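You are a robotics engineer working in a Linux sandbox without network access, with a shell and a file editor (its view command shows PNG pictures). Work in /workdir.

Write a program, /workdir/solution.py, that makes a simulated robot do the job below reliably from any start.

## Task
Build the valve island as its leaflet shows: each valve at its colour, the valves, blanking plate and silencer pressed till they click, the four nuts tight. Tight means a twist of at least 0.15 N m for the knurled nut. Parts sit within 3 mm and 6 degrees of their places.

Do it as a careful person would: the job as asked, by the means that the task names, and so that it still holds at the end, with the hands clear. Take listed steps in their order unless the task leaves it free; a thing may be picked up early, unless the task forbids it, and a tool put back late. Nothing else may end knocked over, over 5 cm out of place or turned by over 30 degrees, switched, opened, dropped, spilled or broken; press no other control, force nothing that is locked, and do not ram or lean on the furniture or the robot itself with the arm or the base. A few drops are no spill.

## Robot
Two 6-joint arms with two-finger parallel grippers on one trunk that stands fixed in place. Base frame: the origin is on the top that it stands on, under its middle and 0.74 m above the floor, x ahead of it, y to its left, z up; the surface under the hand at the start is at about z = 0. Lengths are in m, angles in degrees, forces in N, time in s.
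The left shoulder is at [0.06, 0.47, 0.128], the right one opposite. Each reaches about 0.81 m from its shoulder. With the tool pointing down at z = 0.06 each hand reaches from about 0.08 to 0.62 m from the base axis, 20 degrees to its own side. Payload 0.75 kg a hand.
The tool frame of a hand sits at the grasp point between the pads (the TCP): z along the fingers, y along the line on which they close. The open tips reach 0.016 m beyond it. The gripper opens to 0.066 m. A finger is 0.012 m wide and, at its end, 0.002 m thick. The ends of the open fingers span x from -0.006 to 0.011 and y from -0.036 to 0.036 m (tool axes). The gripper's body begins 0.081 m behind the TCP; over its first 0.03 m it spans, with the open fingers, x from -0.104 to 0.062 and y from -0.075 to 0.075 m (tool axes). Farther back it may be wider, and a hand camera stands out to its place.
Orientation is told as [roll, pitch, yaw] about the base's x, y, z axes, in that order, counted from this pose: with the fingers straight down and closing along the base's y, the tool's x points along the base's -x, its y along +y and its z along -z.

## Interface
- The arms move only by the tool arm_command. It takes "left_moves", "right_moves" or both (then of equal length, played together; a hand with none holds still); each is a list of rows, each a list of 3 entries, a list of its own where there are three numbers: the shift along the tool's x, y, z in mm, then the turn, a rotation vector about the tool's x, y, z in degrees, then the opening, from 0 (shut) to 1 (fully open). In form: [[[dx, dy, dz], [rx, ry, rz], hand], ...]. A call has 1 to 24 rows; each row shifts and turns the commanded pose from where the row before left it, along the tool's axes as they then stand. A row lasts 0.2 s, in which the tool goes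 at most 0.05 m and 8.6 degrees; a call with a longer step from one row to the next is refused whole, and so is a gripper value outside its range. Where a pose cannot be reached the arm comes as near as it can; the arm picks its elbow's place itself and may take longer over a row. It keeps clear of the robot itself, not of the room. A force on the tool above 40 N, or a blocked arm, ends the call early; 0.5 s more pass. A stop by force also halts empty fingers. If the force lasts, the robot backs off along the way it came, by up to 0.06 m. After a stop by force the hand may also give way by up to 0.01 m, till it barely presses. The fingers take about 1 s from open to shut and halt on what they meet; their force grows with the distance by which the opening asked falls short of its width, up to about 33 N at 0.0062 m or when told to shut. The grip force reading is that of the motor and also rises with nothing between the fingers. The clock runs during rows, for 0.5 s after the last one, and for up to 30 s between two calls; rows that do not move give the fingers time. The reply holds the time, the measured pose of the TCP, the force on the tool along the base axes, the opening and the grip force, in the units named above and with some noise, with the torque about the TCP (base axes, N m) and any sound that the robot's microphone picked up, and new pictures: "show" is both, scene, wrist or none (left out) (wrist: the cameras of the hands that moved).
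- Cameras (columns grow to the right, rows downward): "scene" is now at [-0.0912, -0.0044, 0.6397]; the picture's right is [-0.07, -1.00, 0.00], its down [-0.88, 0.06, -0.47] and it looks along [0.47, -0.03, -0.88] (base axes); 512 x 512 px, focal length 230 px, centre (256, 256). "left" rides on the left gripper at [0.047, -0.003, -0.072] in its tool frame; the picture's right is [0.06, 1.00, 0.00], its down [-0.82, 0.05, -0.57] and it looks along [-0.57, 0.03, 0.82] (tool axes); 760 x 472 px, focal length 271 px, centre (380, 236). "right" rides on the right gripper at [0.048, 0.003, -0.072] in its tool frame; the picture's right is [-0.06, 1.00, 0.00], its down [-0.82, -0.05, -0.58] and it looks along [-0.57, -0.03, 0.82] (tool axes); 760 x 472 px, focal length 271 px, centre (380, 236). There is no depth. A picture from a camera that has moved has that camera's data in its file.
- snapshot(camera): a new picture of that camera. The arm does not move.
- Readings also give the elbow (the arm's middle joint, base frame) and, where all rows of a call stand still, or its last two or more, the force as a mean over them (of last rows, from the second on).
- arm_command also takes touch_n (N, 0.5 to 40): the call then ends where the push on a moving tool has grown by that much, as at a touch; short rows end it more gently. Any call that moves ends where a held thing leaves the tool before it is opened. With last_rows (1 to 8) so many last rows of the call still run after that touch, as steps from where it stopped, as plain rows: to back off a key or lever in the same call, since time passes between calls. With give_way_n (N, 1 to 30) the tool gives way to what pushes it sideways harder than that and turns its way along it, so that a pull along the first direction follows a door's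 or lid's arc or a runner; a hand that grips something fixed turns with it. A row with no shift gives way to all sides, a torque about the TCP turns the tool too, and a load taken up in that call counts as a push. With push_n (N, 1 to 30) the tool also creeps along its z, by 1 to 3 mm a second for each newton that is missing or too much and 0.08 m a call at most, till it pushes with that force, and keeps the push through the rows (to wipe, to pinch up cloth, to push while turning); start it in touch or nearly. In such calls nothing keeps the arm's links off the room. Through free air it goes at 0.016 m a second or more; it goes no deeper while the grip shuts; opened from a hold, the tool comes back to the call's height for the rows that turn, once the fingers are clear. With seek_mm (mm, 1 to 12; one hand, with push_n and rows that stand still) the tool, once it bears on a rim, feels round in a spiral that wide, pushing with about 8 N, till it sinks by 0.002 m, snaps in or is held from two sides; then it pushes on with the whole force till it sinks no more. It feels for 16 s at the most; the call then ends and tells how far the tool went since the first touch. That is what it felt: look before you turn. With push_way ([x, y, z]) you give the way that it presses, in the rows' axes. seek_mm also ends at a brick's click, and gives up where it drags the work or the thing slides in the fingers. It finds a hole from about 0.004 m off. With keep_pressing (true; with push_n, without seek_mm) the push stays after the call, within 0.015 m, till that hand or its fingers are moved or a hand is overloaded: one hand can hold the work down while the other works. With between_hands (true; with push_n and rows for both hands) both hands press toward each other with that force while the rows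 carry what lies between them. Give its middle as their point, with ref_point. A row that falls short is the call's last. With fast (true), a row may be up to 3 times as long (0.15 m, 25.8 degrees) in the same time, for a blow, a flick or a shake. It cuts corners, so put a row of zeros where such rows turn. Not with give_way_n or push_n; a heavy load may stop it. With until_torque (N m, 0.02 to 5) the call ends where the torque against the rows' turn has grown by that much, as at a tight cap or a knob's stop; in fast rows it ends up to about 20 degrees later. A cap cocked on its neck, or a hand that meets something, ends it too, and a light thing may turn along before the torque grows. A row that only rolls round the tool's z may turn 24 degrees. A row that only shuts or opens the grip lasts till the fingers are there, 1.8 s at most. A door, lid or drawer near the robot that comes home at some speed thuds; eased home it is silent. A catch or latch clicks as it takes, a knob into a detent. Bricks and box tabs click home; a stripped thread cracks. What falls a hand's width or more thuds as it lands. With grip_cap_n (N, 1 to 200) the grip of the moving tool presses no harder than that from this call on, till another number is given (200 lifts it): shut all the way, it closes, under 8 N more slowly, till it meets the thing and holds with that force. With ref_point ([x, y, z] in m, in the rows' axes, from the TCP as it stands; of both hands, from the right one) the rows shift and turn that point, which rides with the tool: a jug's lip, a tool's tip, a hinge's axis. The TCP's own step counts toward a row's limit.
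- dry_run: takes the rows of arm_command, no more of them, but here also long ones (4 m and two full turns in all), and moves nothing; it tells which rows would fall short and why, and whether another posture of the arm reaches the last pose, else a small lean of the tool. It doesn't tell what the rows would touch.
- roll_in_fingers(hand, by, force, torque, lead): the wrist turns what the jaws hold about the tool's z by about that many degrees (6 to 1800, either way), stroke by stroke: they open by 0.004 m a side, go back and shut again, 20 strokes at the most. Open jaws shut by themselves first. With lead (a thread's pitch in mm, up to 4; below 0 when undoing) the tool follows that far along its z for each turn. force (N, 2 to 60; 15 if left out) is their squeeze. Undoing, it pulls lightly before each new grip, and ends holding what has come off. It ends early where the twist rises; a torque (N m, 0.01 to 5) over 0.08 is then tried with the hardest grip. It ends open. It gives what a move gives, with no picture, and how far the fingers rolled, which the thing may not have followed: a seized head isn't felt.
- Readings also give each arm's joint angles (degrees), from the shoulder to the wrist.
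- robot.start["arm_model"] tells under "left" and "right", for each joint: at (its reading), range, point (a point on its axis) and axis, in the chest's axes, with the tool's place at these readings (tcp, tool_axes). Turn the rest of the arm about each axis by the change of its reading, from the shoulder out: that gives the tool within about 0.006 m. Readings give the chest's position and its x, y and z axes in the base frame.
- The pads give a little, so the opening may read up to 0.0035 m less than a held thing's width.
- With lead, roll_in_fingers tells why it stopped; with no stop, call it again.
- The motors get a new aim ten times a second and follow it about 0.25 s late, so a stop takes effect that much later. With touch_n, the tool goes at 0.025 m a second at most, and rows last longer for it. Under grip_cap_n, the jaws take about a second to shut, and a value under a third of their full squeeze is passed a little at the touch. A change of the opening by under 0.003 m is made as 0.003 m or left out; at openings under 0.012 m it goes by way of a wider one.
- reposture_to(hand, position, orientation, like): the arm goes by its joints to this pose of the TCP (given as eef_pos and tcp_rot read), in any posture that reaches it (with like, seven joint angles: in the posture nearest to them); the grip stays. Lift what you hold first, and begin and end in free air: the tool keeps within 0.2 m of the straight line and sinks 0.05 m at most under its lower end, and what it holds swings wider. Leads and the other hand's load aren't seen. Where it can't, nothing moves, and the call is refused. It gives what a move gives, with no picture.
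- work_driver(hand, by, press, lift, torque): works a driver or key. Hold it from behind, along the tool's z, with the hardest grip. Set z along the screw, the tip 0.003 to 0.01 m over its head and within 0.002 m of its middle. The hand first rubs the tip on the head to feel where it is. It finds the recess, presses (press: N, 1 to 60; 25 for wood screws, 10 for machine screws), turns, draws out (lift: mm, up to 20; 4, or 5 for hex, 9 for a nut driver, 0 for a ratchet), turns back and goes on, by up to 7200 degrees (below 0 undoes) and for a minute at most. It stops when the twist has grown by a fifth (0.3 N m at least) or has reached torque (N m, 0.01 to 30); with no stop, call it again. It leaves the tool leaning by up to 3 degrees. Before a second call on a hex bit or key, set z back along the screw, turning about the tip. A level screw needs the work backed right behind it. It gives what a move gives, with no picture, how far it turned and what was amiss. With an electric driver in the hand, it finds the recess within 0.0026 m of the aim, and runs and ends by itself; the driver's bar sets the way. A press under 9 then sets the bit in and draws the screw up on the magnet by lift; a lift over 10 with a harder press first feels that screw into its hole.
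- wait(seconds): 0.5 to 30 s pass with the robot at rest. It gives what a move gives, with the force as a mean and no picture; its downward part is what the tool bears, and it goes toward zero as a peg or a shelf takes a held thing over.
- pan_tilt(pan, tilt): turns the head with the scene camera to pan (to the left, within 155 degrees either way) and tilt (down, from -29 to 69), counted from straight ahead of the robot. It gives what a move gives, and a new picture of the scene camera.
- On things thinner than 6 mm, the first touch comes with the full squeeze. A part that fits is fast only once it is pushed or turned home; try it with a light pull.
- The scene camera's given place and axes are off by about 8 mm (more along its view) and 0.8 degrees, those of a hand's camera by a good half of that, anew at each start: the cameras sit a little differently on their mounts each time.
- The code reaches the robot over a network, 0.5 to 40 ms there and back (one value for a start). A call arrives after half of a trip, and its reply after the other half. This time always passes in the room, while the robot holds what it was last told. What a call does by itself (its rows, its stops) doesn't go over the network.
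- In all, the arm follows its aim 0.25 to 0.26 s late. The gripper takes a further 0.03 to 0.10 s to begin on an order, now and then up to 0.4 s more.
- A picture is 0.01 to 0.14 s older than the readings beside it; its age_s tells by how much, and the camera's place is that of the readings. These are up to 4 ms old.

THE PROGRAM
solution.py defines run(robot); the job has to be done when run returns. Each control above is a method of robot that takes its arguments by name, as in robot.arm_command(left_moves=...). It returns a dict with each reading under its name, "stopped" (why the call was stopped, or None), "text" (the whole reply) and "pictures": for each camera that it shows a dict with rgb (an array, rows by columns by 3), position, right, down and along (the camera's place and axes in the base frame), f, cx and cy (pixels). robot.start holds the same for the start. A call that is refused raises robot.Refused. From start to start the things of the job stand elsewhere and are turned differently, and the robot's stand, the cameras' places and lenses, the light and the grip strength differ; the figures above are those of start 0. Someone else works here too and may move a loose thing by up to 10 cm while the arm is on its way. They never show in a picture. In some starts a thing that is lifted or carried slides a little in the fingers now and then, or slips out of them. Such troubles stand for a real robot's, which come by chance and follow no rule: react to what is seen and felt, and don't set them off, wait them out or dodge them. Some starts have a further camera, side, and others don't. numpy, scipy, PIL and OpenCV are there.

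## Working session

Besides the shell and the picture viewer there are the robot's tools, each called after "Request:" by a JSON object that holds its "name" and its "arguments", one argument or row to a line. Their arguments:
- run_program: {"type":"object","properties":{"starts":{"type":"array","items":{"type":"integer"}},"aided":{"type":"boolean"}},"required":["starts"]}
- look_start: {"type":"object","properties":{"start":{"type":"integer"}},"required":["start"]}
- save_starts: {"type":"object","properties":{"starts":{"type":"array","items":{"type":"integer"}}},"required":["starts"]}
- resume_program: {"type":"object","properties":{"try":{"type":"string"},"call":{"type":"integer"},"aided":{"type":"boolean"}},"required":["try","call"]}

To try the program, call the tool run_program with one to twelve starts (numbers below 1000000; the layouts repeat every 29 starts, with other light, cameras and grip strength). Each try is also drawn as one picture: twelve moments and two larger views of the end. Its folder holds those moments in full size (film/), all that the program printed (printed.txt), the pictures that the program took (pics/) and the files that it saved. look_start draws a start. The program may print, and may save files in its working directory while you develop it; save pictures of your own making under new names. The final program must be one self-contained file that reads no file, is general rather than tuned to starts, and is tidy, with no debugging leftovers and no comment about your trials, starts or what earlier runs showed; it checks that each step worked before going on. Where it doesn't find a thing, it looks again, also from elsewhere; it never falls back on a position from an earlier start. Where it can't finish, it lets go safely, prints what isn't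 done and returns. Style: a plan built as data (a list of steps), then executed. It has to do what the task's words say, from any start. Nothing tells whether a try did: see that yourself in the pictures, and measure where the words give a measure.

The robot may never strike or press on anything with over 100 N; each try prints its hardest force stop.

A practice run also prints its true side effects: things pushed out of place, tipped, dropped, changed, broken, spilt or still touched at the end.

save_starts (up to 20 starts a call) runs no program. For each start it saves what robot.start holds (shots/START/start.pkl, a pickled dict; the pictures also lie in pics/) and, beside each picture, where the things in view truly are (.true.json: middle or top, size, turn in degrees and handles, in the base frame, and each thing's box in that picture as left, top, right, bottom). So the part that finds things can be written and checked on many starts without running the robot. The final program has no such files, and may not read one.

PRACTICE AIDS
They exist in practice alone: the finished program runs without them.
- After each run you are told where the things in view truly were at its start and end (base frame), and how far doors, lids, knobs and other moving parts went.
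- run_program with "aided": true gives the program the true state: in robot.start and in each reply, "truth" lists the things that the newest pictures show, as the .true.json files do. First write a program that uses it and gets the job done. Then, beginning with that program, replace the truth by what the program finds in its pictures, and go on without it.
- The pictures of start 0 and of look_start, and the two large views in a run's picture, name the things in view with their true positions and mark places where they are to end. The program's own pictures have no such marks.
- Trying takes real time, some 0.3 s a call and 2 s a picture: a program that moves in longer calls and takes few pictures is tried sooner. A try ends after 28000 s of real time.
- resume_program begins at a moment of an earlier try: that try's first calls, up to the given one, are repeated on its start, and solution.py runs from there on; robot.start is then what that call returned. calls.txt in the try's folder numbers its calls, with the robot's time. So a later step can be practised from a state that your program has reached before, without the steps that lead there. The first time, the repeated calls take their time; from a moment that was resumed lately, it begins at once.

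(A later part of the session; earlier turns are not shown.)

```bash
cd /workdir && cat src/d_arm.py src/e_room.py
```

```text
# ---------------------------------------------------------------- one arm

FULL_GAP = 66.0
NEAR_ENOUGH = np.radians([0.03, 0.1, 0.07, 0.1, 0.1, 0.15])  # a joint isn't moved for less
RUN_UP = np.radians([0.15, 0.3, 0.3, 0.3, 0.3, 0.3])  # after so much, a joint's friction has settled
STIFFNESS = np.array([75, 240, 260, 60, 110, 15])  # in N m per radian


class Trouble(Exception):
    """A step went otherwise than meant; it is looked at again and repeated."""


def lag(joints, way):
    """How far weight and friction keep each joint from its aim after a move that way (1, -1, or 0 for midway)."""
    out = norm(chain(pose(), joints)[2][:2]) / 100 - 4
    middle, play = np.array([[0, -0.87 - 0.29 * out, -0.43, 0, 0, 0], [0.09, 0.64 + 0.15 * out, 0.36, 0.15, 0.14, 0.1]])
    return np.radians(middle + way * play)


class Arm:
    """Speaks in true poses: the readings are corrected by the joints' offsets and the camera's true mount."""

    def __init__(self, robot, side):
        self.robot, self.side = robot, side
        self.shoulder, self.offsets, self.opening = SHOULDER[side], np.zeros(6), FULL_GAP
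        self.clicks, self.failures, self.trim = 0, [], np.zeros(6)
        self.note(robot.start)
        self.aim = self.read
        self.told_mount = inverse(self.tool) @ told_camera(robot.start["pictures"][side])
        self.mount = self.told_mount
        self.relax()

    def note(self, reply):
        def reading(name):
            return np.array(reply[f"{self.side}_{name}"], float)

        axes = Rotation.from_euler("xyz", reading("tcp_rot"), degrees=True).as_matrix() @ FINGERS_DOWN
        coarse = np.radians(np.delete(reading("joint angles"), 2)) * JOINT_SIGNS[self.side]
        fine = backward(SHOULDER[self.side], pose(reading("eef_pos") * 1000, axes))
        self.read = fine if np.abs(fine - coarse).max() < 0.1 else coarse
        self.gap, self.twist = float(reading("finger_gap")) * 1000, -reading("moment") @ axes[:, 2]
        self.clicks += "snap" in reply["text"]
        self.force = reading("ft_force")  # dev
        hear(reply, self)
        return reply

    @property
    def joints(self):
        return self.read + self.offsets

    @property
    def tool(self):
        return forward(self.shoulder, self.joints)

    def reach(self, tool):
        """The true joint angles for a pose of the tool, or None if the arm can't take it."""
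        joints = backward(self.shoulder, tool)
        return joints if slack(joints) > 0 else None

    def raised(self, joints, height):
        """These joint angles with the tool higher: straight up if it can be, else by the shoulder alone."""
        tool = forward(self.shoulder, joints)
        lifted = self.reach(pose(Z * height) @ tool)
        tipped = joints - np.eye(6)[1] * height / max(norm((tool - self.shoulder)[:3, 3]), 250)
        return tipped if lifted is None or np.abs(lifted - joints).max() > 1 else lifted

    def backed_off(self, tool, ways):
        """The first pose, so far back along the fingers and so far up, that is in reach; else the last one."""
        poses = [pose(Z * rise) @ tool @ pose(-Z * back) for back, rise in ways]
        return next((each for each in poses if self.reach(each) is not None), poses[-1])

    def command(self, aim):
        """Aims the motors at these readings, which lie close to the present ones."""
        tool = forward(SHOULDER[self.side], aim)
        turns = Rotation.from_matrix(tool[:3, :3] @ FINGERS_DOWN).as_euler("xyz", degrees=True)
        like = np.insert(np.degrees(aim) * JOINT_SIGNS[self.side], 2, 0)
        try:
            self.note(self.robot.reposture_to(hand=self.side, position=(tool[:3, 3] / 1000).tolist(),
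                                              orientation=turns.tolist(), like=like.tolist()))
        except self.robot.Refused:
            log("refused")
            self.send([self.row(each) for each in steps(self.aim, aim, 10)][:24])
        self.aim = aim

    def relax(self):
        """Stays where it is and stops pressing."""
        self.way = np.zeros(6)
        self.command(self.read + lag(self.read, 0))

    def send(self, rows, **options):
        return self.note(self.robot.arm_command(**{f"{self.side}_moves": rows}, **options))

    def row(self, aim):
        """The row that takes the commanded pose on to these joint readings."""
        step = as_six(inverse(forward(self.shoulder, self.aim)) @ forward(self.shoulder, aim))
        self.aim = aim
        return [step[:3].tolist(), np.degrees(step[3:]).tolist(), self.opening / FULL_GAP]

    def drive(self, aims, stride, pause=1):
        """Takes the motors' aim through these readings, a stride a row; tells why it was stopped, if it was."""
        rows = [self.row(each) for aim in aims for each in steps(self.aim, aim, stride)]
        rows += [self.row(self.aim)] * pause
        for first in range(0, len(rows), 24):
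            stopped = self.send(rows[first:first + 24])["stopped"]
            if stopped:
                self.aim = self.read
                self.relax()
                return stopped
        return None

    def aims_along(self, path):
        """The aims that take the joints through these true angles."""
        for last, joints in zip([self.joints, *path], path):
            moves = np.abs(joints - last) > NEAR_ENOUGH
            self.way = np.where(moves, np.sign(joints - last), self.way)
            yield np.where(moves, joints, last) - self.offsets + lag(joints, self.way)

    def follow(self, path, stride=30.0):
        """Goes through true joint angles."""
        self.trim = np.zeros(6)
        stopped = self.drive(self.aims_along(path), stride)
        if stopped:
            raise Trouble(f"the {self.side} arm was {stopped}")
        self.check_arrival(forward(self.shoulder, path[-1]), 15)

    def check_arrival(self, goal, within):
        if norm((self.tool - goal)[:3, 3]) > within:
            log("      short", (self.tool - goal)[:3, 3], goal[:3, 3])
            self.failures.append(goal)
            self.aim = self.read + lag(self.read, self.way)
            raise Trouble(f"the {self.side} arm didn't get where it was sent")

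    def joints_for(self, tool):
        joints = backward(self.shoulder, tool)
        if slack(joints) < -0.9:
            self.failures.append(tool)
            raise Trouble(f"the {self.side} arm is at the end of its reach")
        return joints

    def glide(self, goal):
        """Goes straight to a pose of the tool."""
        start = self.tool
        six = as_six(inverse(start) @ goal)
        count = max(1, math.ceil(norm(six[:3]) / 15), math.ceil(norm(six[3:]) / 0.1))
        path = [self.reach(start @ as_pose(six * index / count)) for index in range(1, count)]
        self.follow([joints for joints in path if joints is not None] + [self.joints_for(goal)], stride=12)

    def rise(self, height):
        """Goes up by that much, or as far as it gets."""
        self.drive(self.aims_along([self.raised(self.joints, height * share) for share in (0.25, 0.5, 0.75, 1)]), 12)

    def downward(self, tool):
        """The way that each joint turns as the tool goes down from this pose."""
        return np.where(backward(self.shoulder, pose(-Z * 5) @ tool) > backward(self.shoulder, tool), 1, -1)

    def alight(self, goal, within=0.4):
        """Comes down exactly to a pose of the tool. With the same run-up each time, friction is the same each time."""
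        joints, self.way = self.joints_for(goal), self.downward(goal)
        above = joints - self.way * np.maximum(self.way * (joints - self.raised(joints, 10)), RUN_UP)
        for count in range(7):
            self.command(above - self.offsets + lag(joints, -self.way) + self.trim)
            self.command(joints - self.offsets + lag(joints, self.way) + self.trim)
            log("      miss", (self.tool - goal)[:3, 3], np.degrees(self.joints - joints))
            self.trim = np.clip(self.trim + max(0.7 / (1 + count), 0.25) * (joints - self.joints), -0.012, 0.012)
            if norm((self.tool - goal)[:3, 3] * [1, 1, 0.4]) < within + 0.12 * count:
                break
        self.check_arrival(goal, 4)

    def lower(self, most):
        """Goes straight down by that much, or till the tool bears on something with a few newtons."""
        start, way = self.tool, self.downward(self.tool)
        lead = self.aim - self.joints + lag(self.joints, way) - lag(self.joints, self.way)
        for depth in np.linspace(0, most, math.ceil(most / 7) + 1)[1:]:
            joints = self.reach(pose(-Z * depth) @ start)
            if joints is None or self.drive([joints + lead], 3, pause=0) or (self.tool - start)[2, 3] + depth > 5:
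                break
            log("      sank", round(depth, 1), (self.tool - start)[:3, 3])
        log("      lowered", (self.tool - start)[:3, 3])
        self.relax()

    def press(self, force):
        """Presses straight down with that force for a moment, by aiming the soft joints beyond where they stand."""
        sinking = [self.tool[2, 3] - forward(self.shoulder, self.joints + each)[2, 3] for each in 1e-3 * np.eye(6)]
        torques = force * np.array(sinking)
        self.drive([self.read + torques / STIFFNESS + lag(self.read, np.sign(torques))], 14, pause=3)
        log("      pressed", force, self.force, self.clicks, self.tool[:3, 3])
        self.relax()

    def grip(self, opening):
        self.opening = min(opening, FULL_GAP)
        self.send([self.row(self.aim)] * 3)

    @property
    def wrist(self):
        return math.degrees(self.joints[5])

    def roll(self, degrees, pause=0, **options):
        """Turns the last joint alone, then stands still for some rows; tells why it was stopped, if it was."""
        count = max(1, math.ceil(abs(degrees) / 23))
        self.aim = self.aim + np.eye(6)[5] * math.radians(degrees)
        turning = [[0, 0, 0], [0, 0, degrees / count], self.opening / FULL_GAP]
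        stopped = self.send([turning] * count + [self.row(self.aim)] * pause, **options)["stopped"]
        if stopped:
            self.aim = self.read
            self.relax()
        return stopped

    def photograph(self):
        return self.robot.snapshot(camera=self.side)["pictures"][self.side]

    def view(self):
        return View(self.photograph(), self.tool @ self.mount, Body(fingers_shape(self.gap), self.tool))


def steps(start, end, stride):
    """Joint angles from after the start to the end, at most a stride and 6 degrees of the tool apart."""
    tools = [forward(pose(), start + (end - start) * share) for share in np.linspace(0, 1, 9)]
    moves = np.array([as_six(inverse(a) @ b) for a, b in zip(tools, tools[1:])])
    count = max(1, math.ceil(8 * max(norm(moves[:, :3]).max() / stride, norm(moves[:, 3:]).max() / math.radians(6))))
    return [start + (end - start) * (index + 1) / count for index in range(count)]


Sighting = namedtuple("Sighting", "arm read seen sharpness")


def calibrate(arms, sightings, manifold):
    """Sets the arms' offsets, mounts and shoulders so that all sightings of the manifold agree on where it stands.

    Gives that pose, and how badly each sighting misses it, in units of its own uncertainty.
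    """
    top = pose(Z * TOP)
    carry = np.eye(6)
    carry[:3, 3:] = TOP * np.cross(Z, np.eye(3))
    floor = np.diag(np.r_[0.2, 0.2, 0.3, np.radians([1.0, 0.25, 0.1])] ** 2)
    scatters = [carry @ np.linalg.inv(s.sharpness + 1e-4 * np.eye(6)) @ carry.T + floor for s in sightings]
    weights = [np.linalg.cholesky(np.linalg.inv(scatter)).T for scatter in scatters]
    spread = np.r_[np.radians([1.5, 0.12, 0.4, 4, 1.5, 2.5]), 3, 3, 4, np.radians([0.5] * 3), 1.5, 3, 0.3, 0.007, 0.007]

    def adopt(values):
        for arm, own in zip(arms, values[3:].reshape(-1, len(spread)) * spread):
            arm.offsets, arm.mount = own[:6], arm.told_mount @ as_pose(own[6:12])
            arm.shoulder = SHOULDER[arm.side] @ as_pose(np.r_[own[12:], 0])
        return manifold @ as_pose([values[0], values[1], 0, 0, 0, values[2] / 100])

    def misses(values):
        where = adopt(values) @ top
        cameras = [forward(s.arm.shoulder, s.read + s.arm.offsets) @ s.arm.mount for s in sightings]
        return np.concatenate([w @ as_six(inverse(camera @ s.seen @ top) @ where)
                               for w, camera, s in zip(weights, cameras, sightings)] + [values[3:], values[:3] / 50])

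    result = least_squares(misses, np.zeros(3 + len(spread) * len(arms)), loss="soft_l1", f_scale=2, max_nfev=30)
    return adopt(result.x), norm(result.fun[:6 * len(sightings)].reshape(-1, 6))


# ---------------------------------------------------------------- keeping clear of things

FIXTURES = Shape([box((-125, 10), (-28, 28), (0, 1500), "black"), rod(-20, 0, 50, (0, 25), "grey"),
                  *(box((-150, 0), (y - 65, y + 65), (0, 80), "black") for y in (-470, 470)),
                  *(rod(60, y, radius, (0, z), "black") for y in (-470, 470) for radius, z in ((106, 25), (80, 170)))])
CRUISE = 90  # longer moves keep above this height, which no loose thing reaches


@functools.cache
def hand_balls(gap):
    """Rows of x, y, z and radius in the tool's frame that cover the hand."""
    rows = [(x, y, -100, 22) for x in (-15, 15) for y in (-56, -28, 0, 28, 56)]
    rows += [(x, y, -83, 12) for x in (-24, 0, 24) for y in range(-64, 65, 16) if abs(x) + abs(y) > 40]
    rows += [(47, 0, -80, 18), (-80, 0, -108, 30), (-50, 0, -110, 20)]
    rows += [(0, 0, z, 48) for z in (-145, -180, -215)]
    for s in (-1, 1):
        rows += [(x, s * (gap / 2 + 14), z, 16) for x in (-15, 15) for z in (-50, -70)]
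        for z in (15.5, 9, 1, -8, -18, -28, -38):
            up = (15.7 - z) / 55
            rows += [(x, s * (gap / 2 + y), z, 0) for x in np.linspace(-3 - 17.5 * up, 7.5 + 11.5 * up, 3)
                     for y in (4 * up, 2 + 19 * up)]
    return np.array(rows)


def arm_balls(arm, joints, gap, held=None):
    """The same in the base frame, with the forearm and with a body that rides in the tool's frame."""
    tool, elbow, wrist = chain(arm.shoulder, joints)
    own = hand_balls(round(gap))
    if held:
        own = np.vstack([own, np.c_[apply(held.pose, held.shape.corners), np.zeros(len(held.shape.corners))]])
    forearm = np.c_[np.linspace(elbow, wrist, 6), np.full(6, 42)]
    return np.vstack([np.c_[apply(tool, own[:, :3]), own[:, 3]], forearm])


def clearance(balls, bodies, table=0.0):
    """The least distance from the balls to the bodies and to the table, which counts as that much lower."""
    centres, radii = balls[:, :3], balls[:, 3]
    least = (centres[:, 2] - radii).min() + table
    for shape, where in bodies:
        local = (centres - where[:3, 3]) @ where[:3, :3]
        near = norm(np.maximum(np.abs(local - shape.middle) - shape.size / 2, 0)) - radii < least
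        if near.any():
            least = min(least, (shape.clearance(local[near]) - radii[near]).min())
    return least


def route(arm, goal, bodies, held=None, margin=20.0):
    """Joint angles to pass through on the way to the goal, the way as low and short as is clear; else None."""
    def room(path):
        return clearance(np.vstack([arm_balls(arm, joints, arm.opening, held) for joints in path]), bodies)

    def leg_is_clear(a, b, needed):
        ends = min(room([a]), room([b]))
        return room(steps(a, b, 12.0)) >= min(needed, 0.8 * ends, ends - 1)

    def drawn_in(joints, height):
        out = rotation(Z * joints[0])
        inner = backward(arm.shoulder, arm.shoulder @ pose(out @ [280, 0, height - 128], out @ FINGERS_DOWN))
        return np.r_[inner[:5], joints[5]]

    def ways_between(start, end):
        far = norm((forward(arm.shoulder, start) - forward(arm.shoulder, end))[:2, 3]) > 70
        lifts = [max(far * CRUISE - clearance(arm_balls(arm, each, arm.opening, held), []), 0) for each in (start, end)]
        for more in (0, 40, 80, 130):
            yield [arm.raised(each, lift + more) for each, lift in zip((start, end), lifts) if lift + more]
        for level, height in itertools.product((200, 290), (50, 0, 110)):
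            yield [arm.raised(start, height), drawn_in(start, level), drawn_in(end, level), arm.raised(end, height)]

    def roomier(joints, needed):
        """Joint angles near these at which the hand has more room."""
        tool = forward(arm.shoulder, joints)
        options = [arm.reach(pose(shift + Z * rise) @ tool) for shift in lattice(25, 25, X, Y) for rise in (10, 35)]
        options = [each for each in options if each is not None and leg_is_clear(joints, each, needed)]
        return max([joints, *options], key=lambda each: room([each]))

    out, back = [arm.joints], [goal]
    for needed in np.array([1, 0.8, 0.6]) * margin:
        for way in ways_between(out[-1], back[0]):
            path = [out[-1], *way, back[0]]
            if (all(room([joints]) >= min(needed, room(path[:1]), room(path[-1:])) for joints in way)
                    and all(leg_is_clear(a, b, needed) for a, b in zip(path, path[1:]))):
                return out[1:] + way + back
        out, back = out + [roomier(out[-1], needed)], [roomier(back[0], needed)] + back
    return None


def tool_axes(yaw, lean=0.0, toward=0.0):
    """Fingers down and turned by yaw, then leant so that they point toward that heading."""
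    return (turn(Z, toward) @ turn(Y, -lean) @ turn(Z, yaw - toward))[:3, :3] @ FINGERS_DOWN


def viewing(point, axes, distance):
    """The pose of the tool whose camera sees the point from that far, ahead of the fingers."""
    return pose(point - axes @ (np.array([47, 0, -72]) + distance * unit(np.array([-0.2, 0, 1]))), axes)
```

```bash
cd /workdir && cat src/f_cell.py
```

```text
# ---------------------------------------------------------------- the cell: what is where

class Thing:
    """A loose part. Its quality tells how well its edges fitted the last near picture; 0 before there was one."""

    def __init__(self, kind, where, quality=0.0):
        self.kind, self.pose, self.quality, self.visits = kind, where, quality, 0

    @property
    def middle(self):
        return apply(self.pose, SHAPES[self.kind].middle)

    @property
    def body(self):
        return Body(SHAPES[self.kind], self.pose)

    @property
    def lies_oddly(self):
        if self.kind == "silencer":
            return abs(self.pose[2, 2]) > 0.5
        return all(angle(self.pose[2, :3], up) > 30 for up in UPS[self.kind][0])

    @property
    def flip(self):
        """The move in its own frame that turns it upside down on the spot."""
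        return pose(Z * SHAPES[self.kind].size[2]) @ turn(Y, 180)

    def overlaps(self, other):
        pairs = (self, other), (other, self)
        return min(clearance(np.array([[*a.middle, 0]]), [b.body], np.inf) for a, b in pairs) < 4

    def has_room(self, bodies):
        """Whether it could lie like this beside the bodies and the robot's feet; only what rolls gets near those."""
        corners = apply(self.pose, SHAPES[self.kind].corners)
        return (clearance(np.c_[corners, np.zeros(len(corners))], bodies, np.inf) > -7
                and all(norm(self.middle[:2] - foot) > radius + 22 * (self.kind not in ROUND) for foot, radius in FEET))

    def lookalikes(self):
        """Things that take up nearly the same room."""
        if self.kind in VALVES:
            return [Thing(kind, self.pose) for kind in VALVES if kind != self.kind]
        turns = {"coil": [turn(Z, 90), turn(Z, 180), turn(Z, 270), self.flip],
                 "blanking plate": [turn(Z, 180), self.flip, self.flip @ turn(Z, 180)],
                 "silencer": [pose(Z * 75) @ turn(Y, 180)]}
        things = [Thing(self.kind, self.pose @ each) for each in turns.get(self.kind, [])]
        return [thing for thing in things if abs(apply(thing.pose, thing.body.shape.corners)[:, 2].min()) < 4]


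def level(where):
    """The pose flat on the table that is nearest to this one."""
    return pose(where[:3, 3] * [1, 1, 0]) @ turn(Z, heading(where[:3, 0]))


def refitted(view, body, others, shifts):
    """The pose of a big thing that parts may have rolled against, put right if a near picture shows enough of it."""
    edges = visible_edges(view, body, others)
    if (norm(apply(body.pose, edges.points) - view.eye) < 300).sum() < 25:
        return body.pose
    rough = sweep(view, body.pose, edges, body.pose, shifts, Z, [0])
    seen = fit(view, Body(body.shape, rough), [3, 3, 0.1, 0.1, 0.1, 1], (4, 3, 2), others)
    log("   refitted", len(body.shape.solids), round(seen.quality, 2), seen.count, six(body.pose, seen.pose))
    return level(seen.pose) if seen.quality > 0.45 else body.pose


class Cell:
    """The two arms, and what is known of the things on the table."""

    def __init__(self, robot):
        self.robot = robot
        self.arms = [Arm(robot, side) for side in SHOULDER]
        self.manifold = pose([270, -40, 0])
        self.leaflet, self.cartons = pose([400, -50, 0]) @ turn(Z, -90), pose([600, 400, 0])
        self.mounted, self.loose, self.looks = [], [], []
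        self.upset = set()  # the kinds of which one may have come to lie in an unusual way
        self.held, self.last_place = None, self.manifold[:3, 3]
        self.head_error = np.eye(4)

    @property
    def island(self):
        return Body(island_shape(tuple(self.mounted)), self.manifold)

    def island_without(self, step):
        return Body(island_shape(tuple(other for other in self.mounted if other != step)), self.manifold)

    def surroundings(self):
        return [Body(FIXTURES, np.eye(4)), Body(SHAPES["wall"], self.cartons), Body(SHAPES["cartons"], self.cartons),
                Body(SHAPES["leaflet"], self.leaflet)]

    def bodies(self, but=None):
        return [*self.surroundings(), self.island] + [t.body for t in self.loose if t is not but]

    def go(self, arm, joints, margin=20.0):
        """Moves through free air, with the other arm parked."""
        for other in self.arms:
            if other is not arm:
                self.park(other)
        self.travel(arm, joints, margin)

    def travel(self, arm, joints, margin=20.0):
        path = route(arm, joints, self.bodies(), self.held and self.held.body, margin)
        if path is None:
            arm.failures.append(forward(arm.shoulder, joints))
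            raise Trouble(f"the {arm.side} arm has no clear way")
        arm.follow(path)

    def park(self, arm):
        home = arm.reach(arm.shoulder @ pose([230, 0, 140], FINGERS_DOWN))
        if np.abs(arm.joints - home).max() > 0.15:
            self.travel(arm, home)

    def overview(self):
        """A picture of the head's camera with both arms out of the way."""
        for arm in self.arms:
            self.park(arm)
        picture = self.robot.snapshot(camera="scene")["pictures"]["scene"]
        return View(picture, self.head_error @ told_camera(picture))

    def find_manifold(self, view):
        """Tries where it was, then the likeliest other places, till its edges fit."""
        shape, ruled_out, rough, finds = self.island.shape, self.surroundings()[:1], self.manifold, []
        anyhow = [pose([270, -40, 0]) @ turn(Z, yaw) for yaw in range(0, 360, 10)]
        for count in range(4):
            if count:
                rough = search(view, shape, anyhow, 280, ruled_out, cells=40)[0][1]
                ruled_out.append(Body(shape, rough))
            poses = [rough @ turn(Z, yaw + flip) for yaw in (-5, 0, 5) for flip in (0, 180)]
            likeness, where = search(view, shape, poses, 25, cells=100)[0]
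            seen = fit(view, Body(shape, where), [8, 8, 0.1, 0.1, 0.1, 3], (3, 2, 2))
            log("   manifold", round(likeness, 2), round(seen.quality, 2), seen.pose[:2, 3].round())
            finds.append((likeness + seen.quality, seen.pose))
            if likeness + seen.quality > 1.55:
                break
        score, where = max(finds, key=lambda find: find[0])
        if score < 1.35:
            raise Trouble("the manifold is not in sight")
        self.manifold = level(where)

    def find_surroundings(self, view):
        poses = [pose([430, -60, 0]) @ turn(Z, yaw) for yaw in range(-120, -59, 3)]
        self.leaflet = search(view, SHAPES["leaflet's foot"], poses, 190, [self.island], cells=70, rim=6)[0][1]
        others = [self.island, Body(SHAPES["leaflet"], self.leaflet)]
        self.cartons = search(view, SHAPES["cartons"], [pose([600, 400, 0])], 130, others, cells=80)[0][1]

    def sight_manifold(self, view, yaws, radius):
        """The manifold as it seems to stand in a picture whose camera's pose is only roughly known."""
        shape = self.island.shape
        fits = []
        for _, where in search(view, shape, [self.manifold @ turn(Z, yaw) for yaw in yaws], radius, cells=80)[:3]:
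            fits.append(fit(view, Body(shape, where), [15, 15, 15, 5, 5, 5], (14, 10, 7, 5, 3, 2)))
            if fits[-1].quality > 0.8:
                break
        return max(fits, key=lambda result: result.quality)

    def gauge_postures(self, arm, count):
        """Postures as unlike each other as can be, from which the arm's camera sees the manifold."""
        random, bodies, postures = np.random.default_rng(1), self.bodies(), []
        for _ in range(1500):
            point = apply(self.manifold, [random.uniform(-110, 110), 0, TOP])
            axes = tool_axes(random.uniform(0, 360), random.uniform(0, 35), random.uniform(0, 360))
            tool = viewing(point, axes, random.uniform(205, 260))
            joints = arm.reach(tool)
            if joints is not None and tool[2, 3] > 140 and clearance(arm_balls(arm, joints, FULL_GAP), bodies) > 55:
                postures.append(joints)
            if len(postures) == 120:
                break
        chosen = sorted(postures, key=lambda joints: norm(joints - arm.joints))[:1]
        while postures and len(chosen) < count:
            chosen.append(max(postures, key=lambda q: norm((q - np.array(chosen)) * [1, 1, 1, 1.5, 1.5, 0.5]).min()))
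        return chosen[:1] + sorted(chosen[1:], key=lambda joints: joints[5])

    def measure_arms(self):
        """Finds each arm's joint offsets and camera mount from pictures of the manifold."""
        sightings = []
        for arm in self.arms:
            own = []
            for joints in self.gauge_postures(arm, 10):
                try:
                    self.go(arm, joints, 45)
                except Trouble:
                    continue
                view = arm.view()
                yaws = [yaw + flip for yaw in range(-12, 13, 4) for flip in (0, 180)[:1 if own or sightings else 2]]
                seen = self.sight_manifold(view, yaws if len(own) < 2 else (-3, 0, 3), 55)
                log("gauge", arm.side, np.degrees(joints).round(), round(seen.quality, 2), seen.count)
                if seen.quality > 0.75 and seen.count > 100:
                    if angle(seen.pose[:3, 0], self.manifold[:3, 0]) > 90:
                        self.manifold = self.manifold @ turn(Z, 180)
                    own.append(Sighting(arm, arm.read, inverse(view.camera) @ seen.pose, seen.sharpness))
                    self.manifold, _ = calibrate(self.arms, sightings + own, self.manifold)
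            if len(own) < 6:
                raise Trouble(f"the {arm.side} camera saw too little of the manifold")
            sightings += own
        self.manifold, misses = calibrate(self.arms, sightings, self.manifold)
        log("misses", misses.round(1), [(np.degrees(a.offsets).round(2), a.mount[:3, 3].round(1)) for a in self.arms])
        if np.percentile(misses, 80) > 6:
            raise Trouble("the pictures of the manifold don't agree")

    def correct_head(self, view):
        """Corrects the pose of the head's camera by the manifold, whose place the arms have measured."""
        shape = self.island.shape
        rough = search(view, shape, [self.manifold @ turn(Z, yaw) for yaw in (-2, 0, 2)], 40, cells=100)[0][1]
        seen = fit(view, Body(shape, rough), [8, 8, 8, 0.1, 0.1, 3], (3, 2, 2))
        if seen.quality > 0.6:
            shift = self.manifold @ inverse(seen.pose)
            self.head_error, view.camera = shift @ self.head_error, shift @ view.camera

    def survey(self, view):
        """Takes stock of the loose things anew from a picture of the head's camera; hidden ones may still be there."""
        hidden = [Thing(t.kind, t.pose) for t in self.loose if visibility(view, t.body, [self.island]) < 0.7]
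        self.loose = []
        self.discover(view, 1100, self.spot)
        self.loose += [thing for thing in hidden if not any(thing.overlaps(other) for other in self.loose)]

    def discover(self, view, reach, examine):
        """Adds the things that the picture shows and that aren't known yet."""
        tried = []
        for _ in range(3):
            places = [p for p in patches(view, self.bodies(), reach) if all(norm(p - t) > 15 for t in tried)]
            for place in places:
                tried.append(place)
                if clearance(np.array([[*place[:2], 10, 0]]), [t.body for t in self.loose]) > 2:
                    examine(view, place)
            if not places:
                break

    def spot(self, view, place):
        """Adds the thing at that place in a far picture."""
        others = self.bodies()
        for upset in [(), self.upset][:1 + bool(self.upset)]:
            match = recognise(view, place, others, upset)[0]
            thing = Thing(match.kind, match.pose)
            if (match.likeness > 0.68 and visibility(view, thing.body, others) > 0.6
                    and thing.has_room(self.surroundings())):
                return self.loose.append(thing)

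    def identify(self, view, place, guesses=()):
        """Adds the thing at that place in a near picture, if the picture looks down on it steeply enough."""
        def weigh(thing):
            self.sharpen(view, thing, 10 if thing in guesses else 4)
            gain = evidence(view, thing.body, others)
            sure = thing.quality > 0.48 and gain.mean() > 0.1 and thing.has_room([*self.surroundings(), self.island])
            return sure, math.log(max(gain.sum(), 1)) + thing.quality - 0.2 * thing.lies_oddly

        if not view.looks_down_on(place):
            return
        others = self.bodies()
        things = [Thing(match.kind, match.pose) for match in recognise(view, place, others, self.upset)]
        weights = {thing: weigh(thing) for thing in [*things, *guesses] if visibility(view, thing.body, others) > 0.6}
        if weights:
            weights.update({thing: weigh(thing) for thing in max(weights, key=weights.get).lookalikes()})
            thing = max(weights, key=weights.get)
            log("   identify", place.round(), thing.kind, thing.middle.round(), np.round(weights[thing], 2), round(thing.quality, 2))
            if weights[thing][0]:
                self.loose = [other for other in self.loose if other.quality or not other.overlaps(thing)] + [thing]

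    def sharpen(self, view, thing, radius):
        """Fits the edges of a loose thing, within that radius of where it is thought to be, to a near picture."""
        others = self.bodies(but=thing)
        turns = [0] if len(equivalents(thing.kind, thing.pose)) > 1 else range(-9, 10, 3)
        edges = visible_edges(view, thing.body, others)
        where = sweep(view, thing.pose, edges, pose(thing.middle), lattice(radius, 1, X, Y), Z, turns)
        seen = fit(view, Body(thing.body.shape, where), [2, 2, 0.5, 0.5, 0.5, 4], (5, 3, 2), others)
        thing.quality = seen.quality
        if seen.quality > 0.4:
            thing.pose = seen.pose
            in_doubt = thing.kind == "nut" and "nut" in self.upset and abs(seen.pose[2, 2]) > 0.9
            plain = view.looks_down_on(thing.middle) and norm(view.eye - thing.middle) < 255
            if in_doubt and plain and shows_collar(view, seen.pose) != thing.lies_oddly:
                thing.pose = seen.pose @ thing.flip
            if thing.kind in MARKED and thing.kind in self.upset and lacks_mark(view, thing.body, others):
                thing.quality = 0.3

    def notice(self, view, point, radius=95):
        """Brings up to date what is known of the loose things round a point, from a hand's picture."""
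        if self.upset:
            *_, cartons, leaflet = self.surroundings()
            self.leaflet = refitted(view, leaflet, [self.island], np.arange(-18, 19)[:, None] * Y)
            self.cartons = refitted(view, cartons, [leaflet], lattice(18, 1.5, X, Y))
        for thing in sorted(self.loose, key=lambda t: norm(t.middle - point)):
            if norm(thing.middle - point) < radius and visibility(view, thing.body, self.bodies(but=thing)) > 0.8:
                before = thing.quality
                if before:
                    self.sharpen(view, thing, 6)
                if thing.quality < max(0.5, before - 0.2):
                    thing.quality = 0
                    if view.looks_down_on(thing.middle * [1, 1, 0]):
                        self.loose.remove(thing)
                        self.identify(view, thing.middle * [1, 1, 0], [thing])
        self.discover(view, 330, self.identify)

    def inspect(self, point, arms):
        """Looks at what lies on the table round a point, if one of the arms can."""
        point = point * [1, 1, 0]
        arm = self.look_from_above(point, arms) or self.look_from_above(point, self.arms)
        if arm:
            self.notice(arm.view(), point)

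    def look_from_above(self, point, arms):
        """Takes the camera of one of these arms as steeply over a point as can be, to a new side each time.

        Gives that arm, or None if there is no room.
        """
        bodies, choices = self.bodies(), []
        for arm, yaw, lean, distance in itertools.product(arms, range(0, 360, 30), (0, 15, 30, 45, 55), (205, 245)):
            tool = viewing(point, tool_axes(yaw, lean, heading(point - arm.shoulder[:3, 3])), distance)
            joints, eye = arm.reach(tool), (tool @ arm.mount)[:3, 3]
            if joints is not None:
                stale = sum(norm(eye - earlier) < 45 and norm(point - aim) < 20 for earlier, aim in self.looks)
                cost = angle(eye - point, Z) + distance / 4 + 4 * norm(joints - arm.joints) + 25 * stale
                choices.append((cost, arm, joints, eye))
        for _, arm, joints, eye in sorted(choices, key=lambda choice: choice[0]):
            if clearance(arm_balls(arm, joints, FULL_GAP), bodies) > 25:
                self.looks.append((eye, point))
                arm.opening = FULL_GAP
                self.go(arm, joints)
                return arm
        return None
```

```bash
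cd /workdir && cat src/g_grips.py src/h_work.py
```

```text
# ---------------------------------------------------------------- choosing grips

PAD, TIPS = np.array([0, 0, 11.5]), np.array([2.2, 0, 15.7])  # in the tool's frame: where the fingers hold, and end
TAKING_LEAN, PUTTING_LEAN = 47, 68  # how far the hand may lean to take a thing from the table, and to put it down
OPEN = np.array([300, 0, 0])  # where both hands reach well
# For each kind: where the fingertips may hold it, the direction in which they close, its width there,
# what that hold costs beside the best, and whether it is steady enough for mounting.
HOLDS = {
    **{kind: [((0, 0, 22), X, 30, 0, True), ((0, STEM_Y, 48), Y, 9, 3, False), ((0, 0, 20), Y, 60, 6, False),
              ((0, -14, 20.5), Z, 41, 6, False)] for kind in VALVES},
    "blanking plate": [((0, 0, 11), X, 30, 0, True), ((0, 0, 10), Z, 20, 3, False), ((0, 0, 10), Y, 60, 6, True)],
    "coil": [((0, 0, 16), X, 28, 0, True), ((0, 6, 15), Y, 40, 3, False), ((0, -8, 14), Z, 28, 4, False)],
    "silencer": [((0, 0, 36), X, 18, 0, True)],
    "nut": [((0, 0, 9.5), X, 23, 0, True), ((0, 0, 6), X, 23, 2, False), ((0, 0, 7), Z, 14, 4, False)],
}
Grip = namedtuple("Grip", "number pose width cost steady")  # the pose is the tool's, in the thing's frame
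Way = namedtuple("Way", "cost arm grip start stop")  # poses of the thing; no stop where it goes to its seat


@functools.cache
def grips(kind):
    result = []
    for point, closing, width, cost, steady in HOLDS[kind]:
        first = np.roll(closing, 1)
        for y, degrees in itertools.product((closing, -closing), range(0, 360, 15)):
            z = apply(turn(closing, degrees), first)
            axes = np.array([np.cross(y, z), y, z]).T
            tool, balls = pose(point - axes @ PAD, axes), hand_balls(min(width + 10, FULL_GAP))
            if (SHAPES[kind].clearance(apply(tool, balls[:, :3])) - balls[:, 3]).min() > 1:
                result.append(Grip(len(result), tool, width, cost, steady))
    return result


def equivalents(kind, where):
    """The poses that can't be told from this one."""
    if kind not in ROUND:
        return [where]
    if abs(where[2, 2]) > 0.9:
        return [where @ turn(Z, yaw) for yaw in range(0, 360, 20)]
    x = unit(np.cross(Z, where[:3, 2]))
    return [pose(where[:3, 3], np.array([x, np.cross(where[:3, 2], x), where[:3, 2]]).T)]


def nearest_equivalent(kind, where, like):
    """The pose that can't be told from this one and is turned most nearly as the other is."""
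    if kind not in ROUND:
        return where
    return where @ turn(Z, heading(where[:3, :3].T @ like[:3, 0]))


def gap_to_feet(arm, tools):
    """How far the hand in these poses is from the room round the arm's foot and the mast's that it is kept out of."""
    balls = np.array([(0, s * y, z, r) for s in (-1, 1) for y, z, r in ((56, -100, 30), (47, -60, 24), (30, 10, 3))]
                     + [(47, 0, -80, 18), (-80, 0, -108, 30), (0, 0, -145, 48), (0, 0, -215, 48)])
    x, y, z = np.moveaxis(tools[..., :3, :3] @ balls[:, :3].T + tools[..., :3, 3:], -2, 0)
    beside = np.minimum(np.hypot(x - arm.shoulder[0, 3], y - arm.shoulder[1, 3]) - 114, np.hypot(x, y) - 54)
    return (np.hypot(np.maximum(beside, 0), np.maximum(z - 85, 0)) - balls[:, 3]).min(-1)


def strain(arm, tools, lift=25.0, most_lean=PUTTING_LEAN):
    """What it costs the arm to take each of these poses and one a little higher: inf where it can't."""
    lean = np.degrees(np.arccos(np.clip(-tools[..., 2, 2], -1, 1)))
    room = np.minimum(slack(backward(arm.shoulder, tools)), slack(backward(arm.shoulder, pose(Z * lift) @ tools)))
    usable = (room > 0) & (lean < most_lean) & (np.abs(tools[..., 2, 1]) < 0.25)
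    hemmed = (np.maximum(15 - gap_to_feet(arm, tools), 0) / 3.5) ** 2
    failed = sum((norm((tools - tool)[..., :3, 3]) < 80) * (norm((tools - tool)[..., :3, :3]).max(-1) < 0.3)
                 for tool in arm.failures)
    stretched = np.maximum(12 - room, 0) / 4 + np.maximum(3.5 - room, 0) ** 2
    cost = (lean / 25) ** 2 + lean / 15 + stretched + hemmed + 8 * failed ** 2
    return np.where(usable, cost, np.inf)


def room_for(arm, tool, opening, bodies):
    """How near the hand comes to anything at this pose and on its last stretch to it."""
    joints = [backward(arm.shoulder, tool @ pose(-Z * back)) for back in (0, 15, 35)]
    balls = [arm_balls(arm, q, opening) for q in joints if not np.isnan(q).any()]
    return clearance(np.vstack(balls), bodies, table=1.0) if balls else -1


def best_opening(arm, tool, width, bodies):
    """The widest opening up to 12 mm a side that keeps clear of the bodies, or None."""
    for spare, needed in ((24, 4), (16, 3), (10, 2), (6, 1.5)):
        opening = min(width + spare, FULL_GAP)
        if room_for(arm, tool, opening, bodies) > needed:
            return opening
    return None


def ways_to_hold(arms, kind, poses, bodies, lift=25.0, lean=TAKING_LEAN):
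    """For each arm and grip that work at one of these poses of a thing: the cost and the cheapest such pose."""
    ways, options = {}, grips(kind)
    tools = np.array(poses)[:, None] @ np.array([grip.pose for grip in options])
    for arm in arms:
        costs = strain(arm, tools, lift, lean)
        for number, grip in enumerate(options):
            for index in np.argsort(costs[:, number])[:8]:
                if np.isinf(costs[index, number]):
                    break
                opening = best_opening(arm, tools[index, number], grip.width, bodies)
                if opening:
                    tight = (min(grip.width + 24, FULL_GAP) - opening) / 12
                    ways[arm, number] = costs[index, number] + grip.cost + tight, poses[index]
                    break
    return ways


def free_spots(kind, bodies):
    """Places in front of the robot where the thing can be put down with room round it."""
    spots = np.array([(x, y, 10.0) for x in range(70, 460, 25) for y in range(-350, 351, 25)])
    distance = np.min([shape.clearance(apply(inverse(where), spots)) for shape, where in bodies], 0)
    need = norm(SHAPES[kind].size[:2]) / 2 + 12
    return spots[distance > need] * [1, 1, 0], np.maximum(need + 30 - distance[distance > need], 0) / 15


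def stopover(kind, starts, ends, up, toward, bodies):
    """The cheapest way to put the thing down with that side up, where one of the ends can take it; else None."""
    options = grips(kind)
    spots, cramped = free_spots(kind, bodies)
    rests = np.array([turn(Z, yaw) @ resting(kind, up) for yaw in range(0, 360, 20)])
    poses = np.array([pose(spot) for spot in spots])[:, None] @ rests
    begin = next(iter(starts.values()))[1][:3, 3]
    detour = (norm(spots - begin) + 0.7 * norm(spots - toward)) / 150 + cramped

    def cheapest(ways, lean):
        keys = [key for key in sorted(ways, key=lambda key: ways[key][0])
                if (rests @ options[key[1]].pose)[:, 2, 2].min() < -math.cos(math.radians(lean))][:24]
        costs = [strain(arm, poses @ options[number].pose, 25, lean) + ways[arm, number][0] for arm, number in keys]
        return keys, np.array(costs).reshape(len(keys), *poses.shape[:2])

    def first_clear(keys, costs, where):
        """The cheapest arm and grip that have room at this pose, and their cost."""
        for index in np.argsort(costs)[:6]:
            arm, number = keys[index]
            opening = min(options[number].width + 16, FULL_GAP)
            if np.isfinite(costs[index]) and room_for(arm, where @ options[number].pose, opening, bodies) > 3:
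                return keys[index], costs[index]
        return None, np.inf

    put_keys, put = cheapest(starts, PUTTING_LEAN)
    take_keys, take = cheapest(ends if put_keys else {}, TAKING_LEAN)
    if not put_keys or (ends and not take_keys):
        return None
    total = put.min(0) + (take.min(0) if ends else 0) + detour[:, None]
    best, least = None, np.inf
    for flat in np.argsort(total, None)[:600]:
        i, j = np.unravel_index(flat, total.shape)
        if total[i, j] >= least - 3:
            break
        key, cost = first_clear(put_keys, put[:, i, j], poses[i, j])
        cost += detour[i] + (first_clear(take_keys, take[:, i, j], poses[i, j])[1] if key and ends else 0)
        if cost < least:
            best, least = Way(cost, key[0], options[key[1]], starts[key][1], poses[i, j]), cost
    return best


def way_out(arms, thing, bodies):
    """The cheapest way to pinch a thing across its middle, however it lies, and slide it into the open; else None."""
    corners, ways = apply(thing.pose, thing.body.shape.corners), []

    def room(shift):
        balls = [np.c_[corners + share * shift, np.zeros(len(corners))] for share in (0.25, 0.5, 1)]
        return sum(min(clearance(each, bodies, np.inf), 25) for each in balls) - norm(thing.middle + shift - OPEN) / 10

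    slide = pose(max((rotation(Z * a) @ X * 45 for a in np.radians(range(0, 360, 20))), key=room))
    for arm, yaw, lean in itertools.product(arms, range(0, 360, 15), range(-45, 46, 15)):
        axes = tool_axes(yaw, lean, yaw)
        tool, width = pose(thing.middle - axes @ PAD, axes), 2 * np.abs((corners - thing.middle) @ axes[:, 1]).max()
        cost = strain(arm, np.array([tool, slide @ tool])).sum() + width / 5
        if cost < np.inf and width < 58 and all(best_opening(arm, each, width, bodies) for each in (tool, slide @ tool)):
            grip = Grip(None, inverse(thing.pose) @ tool, width, 0, False)
            ways.append(Way(cost, arm, grip, thing.pose, slide @ thing.pose))
    return min(ways, key=lambda way: way.cost, default=None)

# ---------------------------------------------------------------- the work

class Fitter(Cell):
    """Fetches the parts, turning them over and passing them on by way of the table where need be."""

    def seats(self, step):
        return equivalents(step.kind, self.manifold @ pose(step.seat))

    def next_move(self, step):
        """The part to take for a step, and the way to move it: to its seat, or else to a better place for that."""
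        kind, options, moves = step.kind, grips(step.kind), []
        ends = ways_to_hold(self.arms, kind, self.seats(step), self.bodies(), step.depth + 12, step.lean)
        ends = {key: way for key, way in ends.items() if options[key[1]].steady}
        if not ends:
            raise Trouble("no hand can reach the seat")
        starts = {thing: ways_to_hold(self.arms, kind, equivalents(kind, thing.pose), self.bodies(but=thing))
                  for thing in self.loose if thing.kind == kind}
        starts = {thing: ways for thing, ways in starts.items() if ways}
        for thing, ways in starts.items():
            for (arm, number), (cost, where) in ways.items():
                if (arm, number) in ends:
                    cost += ends[arm, number][0] - options[number].cost
                    moves.append((thing, Way(cost, arm, options[number], where, None)))
        toward, (usual, odd) = apply(self.manifold, step.seat), UPS[kind]
        upright = [pose([250, 0, 0]) @ turn(Z, yaw) @ resting(kind, usual[0]) for yaw in range(0, 360, 20)]
        turners = ways_to_hold(self.arms, kind, upright, [], lean=PUTTING_LEAN)
        detours = [(usual[:1], ends, 3), (usual, turners, 25), (odd, turners, 35), (usual + odd, {}, 60)]
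        for ups, takers, bother in detours:
            if all(way.cost > bother + 9 for _, way in moves):
                for (thing, ways), up in itertools.product(starts.items(), ups):
                    way = stopover(kind, ways, takers, up, toward, self.bodies(but=thing))
                    moves += [(thing, way._replace(cost=way.cost + bother))] if way else []
        return min(moves, key=lambda move: move[1].cost, default=(None, None))

    def fetch(self, step):
        """Gets a part into a hand that can put it on its seat; gives that arm."""
        for count in range(16):
            if all(thing.kind != step.kind for thing in self.loose):
                self.look_for(step.kind)
            thing, way = self.next_move(step)
            thing = thing or min((each for each in self.loose if each.kind == step.kind), key=lambda each: each.quality)
            if not thing.quality:
                self.inspect(thing.middle, [way.arm] if way else self.arms)
                thing.visits += 1
                self.loose = [each for each in self.loose if each.quality or each.visits < 3]
                continue
            self.last_place = thing.middle
            if not way:
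                self.draw_out(thing)
                continue
            log("move", thing.kind, thing.middle.round(), way.arm.side, round(way.cost, 1), way.grip.width,
                "lean", round(angle(-(way.start @ way.grip.pose)[:3, 2], Z)), None if way.stop is None else way.stop[:3, 3].round())
            thing = self.approach(thing, way)
            if thing and self.close_on(thing, way):
                self.lift()
                if way.stop is None:
                    return way.arm
                self.put_down(way.arm, way.stop)
            elif count > 4:
                way.arm.failures.append(way.start @ way.grip.pose)
        raise Trouble("the part doesn't get any nearer")

    def look_for(self, kind):
        """Seeks a missing part with the head's camera, then with the hands' cameras all over the mat."""
        self.survey(self.overview())
        places = [np.array([x, y, 0.0]) for x in range(80, 560, 150) for y in range(-525, 526, 150)]
        places = [p for p in places if clearance(np.array([[*p[:2], 10, 0]]), self.surroundings()) > 0]
        places.sort(key=lambda place: norm(place - self.last_place))
        for place in [thing.middle for thing in self.loose if thing.kind == kind] + places:
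            self.inspect(place, [min(self.arms, key=lambda arm: norm(place - arm.shoulder[:3, 3]))])
            if any(thing.kind == kind and thing.quality for thing in self.loose):
                return
        raise Trouble(f"no {kind} is to be found")

    def hover(self, arm, tool, backs):
        """Goes to a pose behind this one of the tool, as far back as the arm can."""
        for back, rise in backs:
            joints = arm.reach(pose(Z * rise) @ tool @ pose(-Z * back))
            if joints is not None and clearance(arm_balls(arm, joints, arm.opening), self.bodies()) > 4:
                return self.go(arm, joints)
        arm.failures.append(tool)
        raise Trouble("there is no room to come near")

    def approach(self, thing, way):
        """Looks at the part from close by; gives it as now seen, or None if the way no longer suits it."""
        way.arm.opening = FULL_GAP
        self.hover(way.arm, way.start @ way.grip.pose, [(65, 0), (45, 25), (45, 0), (20, 25), (0, 25)])
        self.notice(way.arm.view(), thing.middle)
        for seen in self.loose:
            if seen.kind == thing.kind and seen.quality and norm(seen.middle - thing.middle) < 20:
                seen.pose = nearest_equivalent(seen.kind, seen.pose, way.start)
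                tool = seen.pose @ way.grip.pose
                if (norm(as_six(inverse(way.start) @ seen.pose)[3:]) < 0.4
                        and np.isfinite(strain(way.arm, tool, 20, TAKING_LEAN + 5))
                        and best_opening(way.arm, tool, way.grip.width, self.bodies(but=seen))):
                    return seen
        return None

    def close_on(self, thing, way):
        """Grips the part, unless a last look shows that it lies otherwise by now; tells whether it did."""
        arm, grip = way.arm, way.grip
        arm.opening = best_opening(arm, thing.pose @ grip.pose, grip.width, self.bodies(but=thing))
        arm.glide(arm.backed_off(thing.pose @ grip.pose, [(22, 0), (12, 12), (0, 18)]))
        before = thing.pose
        self.sharpen(arm.view(), thing, 4)
        log("   near", round(thing.quality, 2), six(before, thing.pose))
        if thing.quality < 0.4 or angle(thing.pose[:3, 2], before[:3, 2]) > 30:
            thing.quality = 0
            arm.rise(40)
            return False
        thing.pose = nearest_equivalent(thing.kind, thing.pose, before)
        tool = thing.pose @ grip.pose
        arm.glide(pose(Z * 4) @ tool)
        arm.alight(tool, 0.9)
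        arm.grip(0)
        self.loose.remove(thing)
        self.holder, self.held = arm, Thing(thing.kind, inverse(arm.tool) @ thing.pose)
        self.grip, self.width = grip, grip.width
        return True

    def lift(self):
        self.check_grip()
        self.learn_held(self.holder.view())
        self.holder.rise(25)
        self.check_grip()

    def draw_out(self, thing):
        """Slides a part into the open that can't be taken where it lies."""
        way = way_out(self.arms, thing, self.bodies(but=thing))
        if not way:
            raise Trouble(f"no hand can get at the {thing.kind}")
        log("draw out", thing.kind, thing.middle.round(), way.arm.side, round(way.cost, 1), way.stop[:3, 3].round())
        thing = self.approach(thing, way)
        if thing and self.close_on(thing, way):
            slide = way.stop @ inverse(way.start)
            way.arm.glide(pose(Z * 2) @ slide @ way.arm.tool)
            way.arm.lower(4)
            self.let_go()
            self.loose.append(Thing(thing.kind, slide @ thing.pose))

    def check_grip(self):
        if not -4 < self.holder.gap - self.width < 3:
            raise Trouble(f"the fingers don't hold the {self.held.kind} as they should")

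    def learn_held(self, view):
        """Measures how the part lies in the fingers while it still rests on the table."""
        tool, held = self.holder.tool, self.held
        shape, where = held.body.shape, tool @ held.pose
        edges, shifts = visible_edges(view, Body(shape, where), []), lattice(5, 0.7, X, Y)
        turns = [0] if held.kind == "nut" else range(-8, 9, 2)
        where = sweep(view, where, edges, pose(apply(tool, PAD)), shifts, Z, turns)
        seen = fit(view, Body(shape, where), [1.5, 1.5, 0.7, 0.7, 0.7, 2], (5, 3, 2), self.bodies())
        log("   gripped", round(seen.quality, 2), seen.count, six(tool @ held.pose, seen.pose))
        if seen.quality < 0.35:
            raise Trouble(f"the {held.kind} can't be made out in the fingers")
        held.pose, self.traced = inverse(tool) @ seen.pose, trace(view, Body(shape, seen.pose))

    def look_at_held(self, view):
        """Follows the part if it has slid in the fingers."""
        tool, held = self.holder.tool, self.held
        shape, where, axes = held.body.shape, tool @ held.pose, tool[:3, :3]
        seen = fit(view, Body(shape, where), [1, 0.3, 1, 0.5, 1.5, 0.5], (3, 2), axes=axes, traced=self.traced)
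        if seen.quality < 0.8:
            where = sweep(view, where, self.traced, tool @ pose(PAD), lattice(10, 1, X, Z), Y, range(-24, 25, 3))
            slid = fit(view, Body(shape, where), [1.5, 0.5, 1.5, 2, 3, 2], (4, 3, 2), axes=axes, traced=self.traced)
            log("   slid?", round(seen.quality, 2), round(slid.quality, 2), six(tool @ held.pose, slid.pose))
            if slid.quality > seen.quality + 0.07:
                seen = slid
        log("   held", round(seen.quality, 2), seen.count, six(tool @ held.pose, seen.pose))
        if seen.quality < 0.45:
            raise Trouble(f"the {held.kind} can't be made out in the fingers")
        held.pose = inverse(tool) @ seen.pose

    def carry(self, where, least):
        """Takes the held part through free air to some way above a pose: at least that far."""
        tool = self.holder.backed_off(where @ inverse(self.held.pose), [(0, least + more) for more in (12, 8, 4, 0)])
        self.go(self.holder, self.holder.joints_for(tool), 15)
        self.check_grip()

    def put_down(self, arm, where):
        self.carry(where, 8)
        self.look_at_held(arm.view())
        tool = where @ inverse(self.held.pose)
        arm.glide(pose(Z * 6) @ tool)
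        arm.lower(11)
        thing = Thing(self.held.kind, pose((arm.tool - tool)[:3, 3] * [1, 1, 0]) @ where, 0.5)
        self.let_go()
        self.loose.append(thing)

    def set_aside(self):
        """Stands the held part on a free place on the table, by feel."""
        arm, held, bodies = self.holder, self.held, self.bodies()

        def lowest():
            return apply(arm.tool @ held.pose, held.body.shape.corners)[:, 2].min()

        if lowest() > 8:
            if clearance(arm_balls(arm, arm.joints, arm.gap, held.body), bodies) < 8:
                arm.rise(45)
            starts = {(arm, self.grip.number): (0, arm.tool @ held.pose)}
            ups = itertools.chain(*UPS[held.kind])
            ways = (stopover(held.kind, starts, {}, up, arm.tool[:3, 3], bodies) for up in ups)
            way = next(filter(None, ways), None)
            if way:
                self.go(arm, arm.joints_for(pose(Z * 20) @ way.stop @ self.grip.pose), 15)
        arm.lower(lowest() + 7)
        self.let_go()

    def free_hands(self):
        """Puts down what is held, and lifts the hands away from things."""
        for arm in self.arms:
            arm.relax()
        if self.held:
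            self.holder.grip(0)
            if self.holder.gap > 3:
                self.set_aside()
        self.held = None
        for arm in self.arms:
            arm.grip(arm.gap + 8)
            if clearance(arm_balls(arm, arm.joints, arm.gap), self.bodies()) < 20:
                arm.rise(50)
            arm.grip(FULL_GAP)

    def let_go(self):
        """Opens the fingers as far as there is room, and draws them back."""
        arm, self.held = self.holder, None
        arm.grip(best_opening(arm, arm.tool, self.width, self.bodies()) or self.width + 6)
        tool = arm.backed_off(arm.tool, [(60, 0), (45, 15), (25, 25), (0, 25)])
        if arm.reach(tool) is None:
            arm.rise(25)
        else:
            arm.glide(tool)
```

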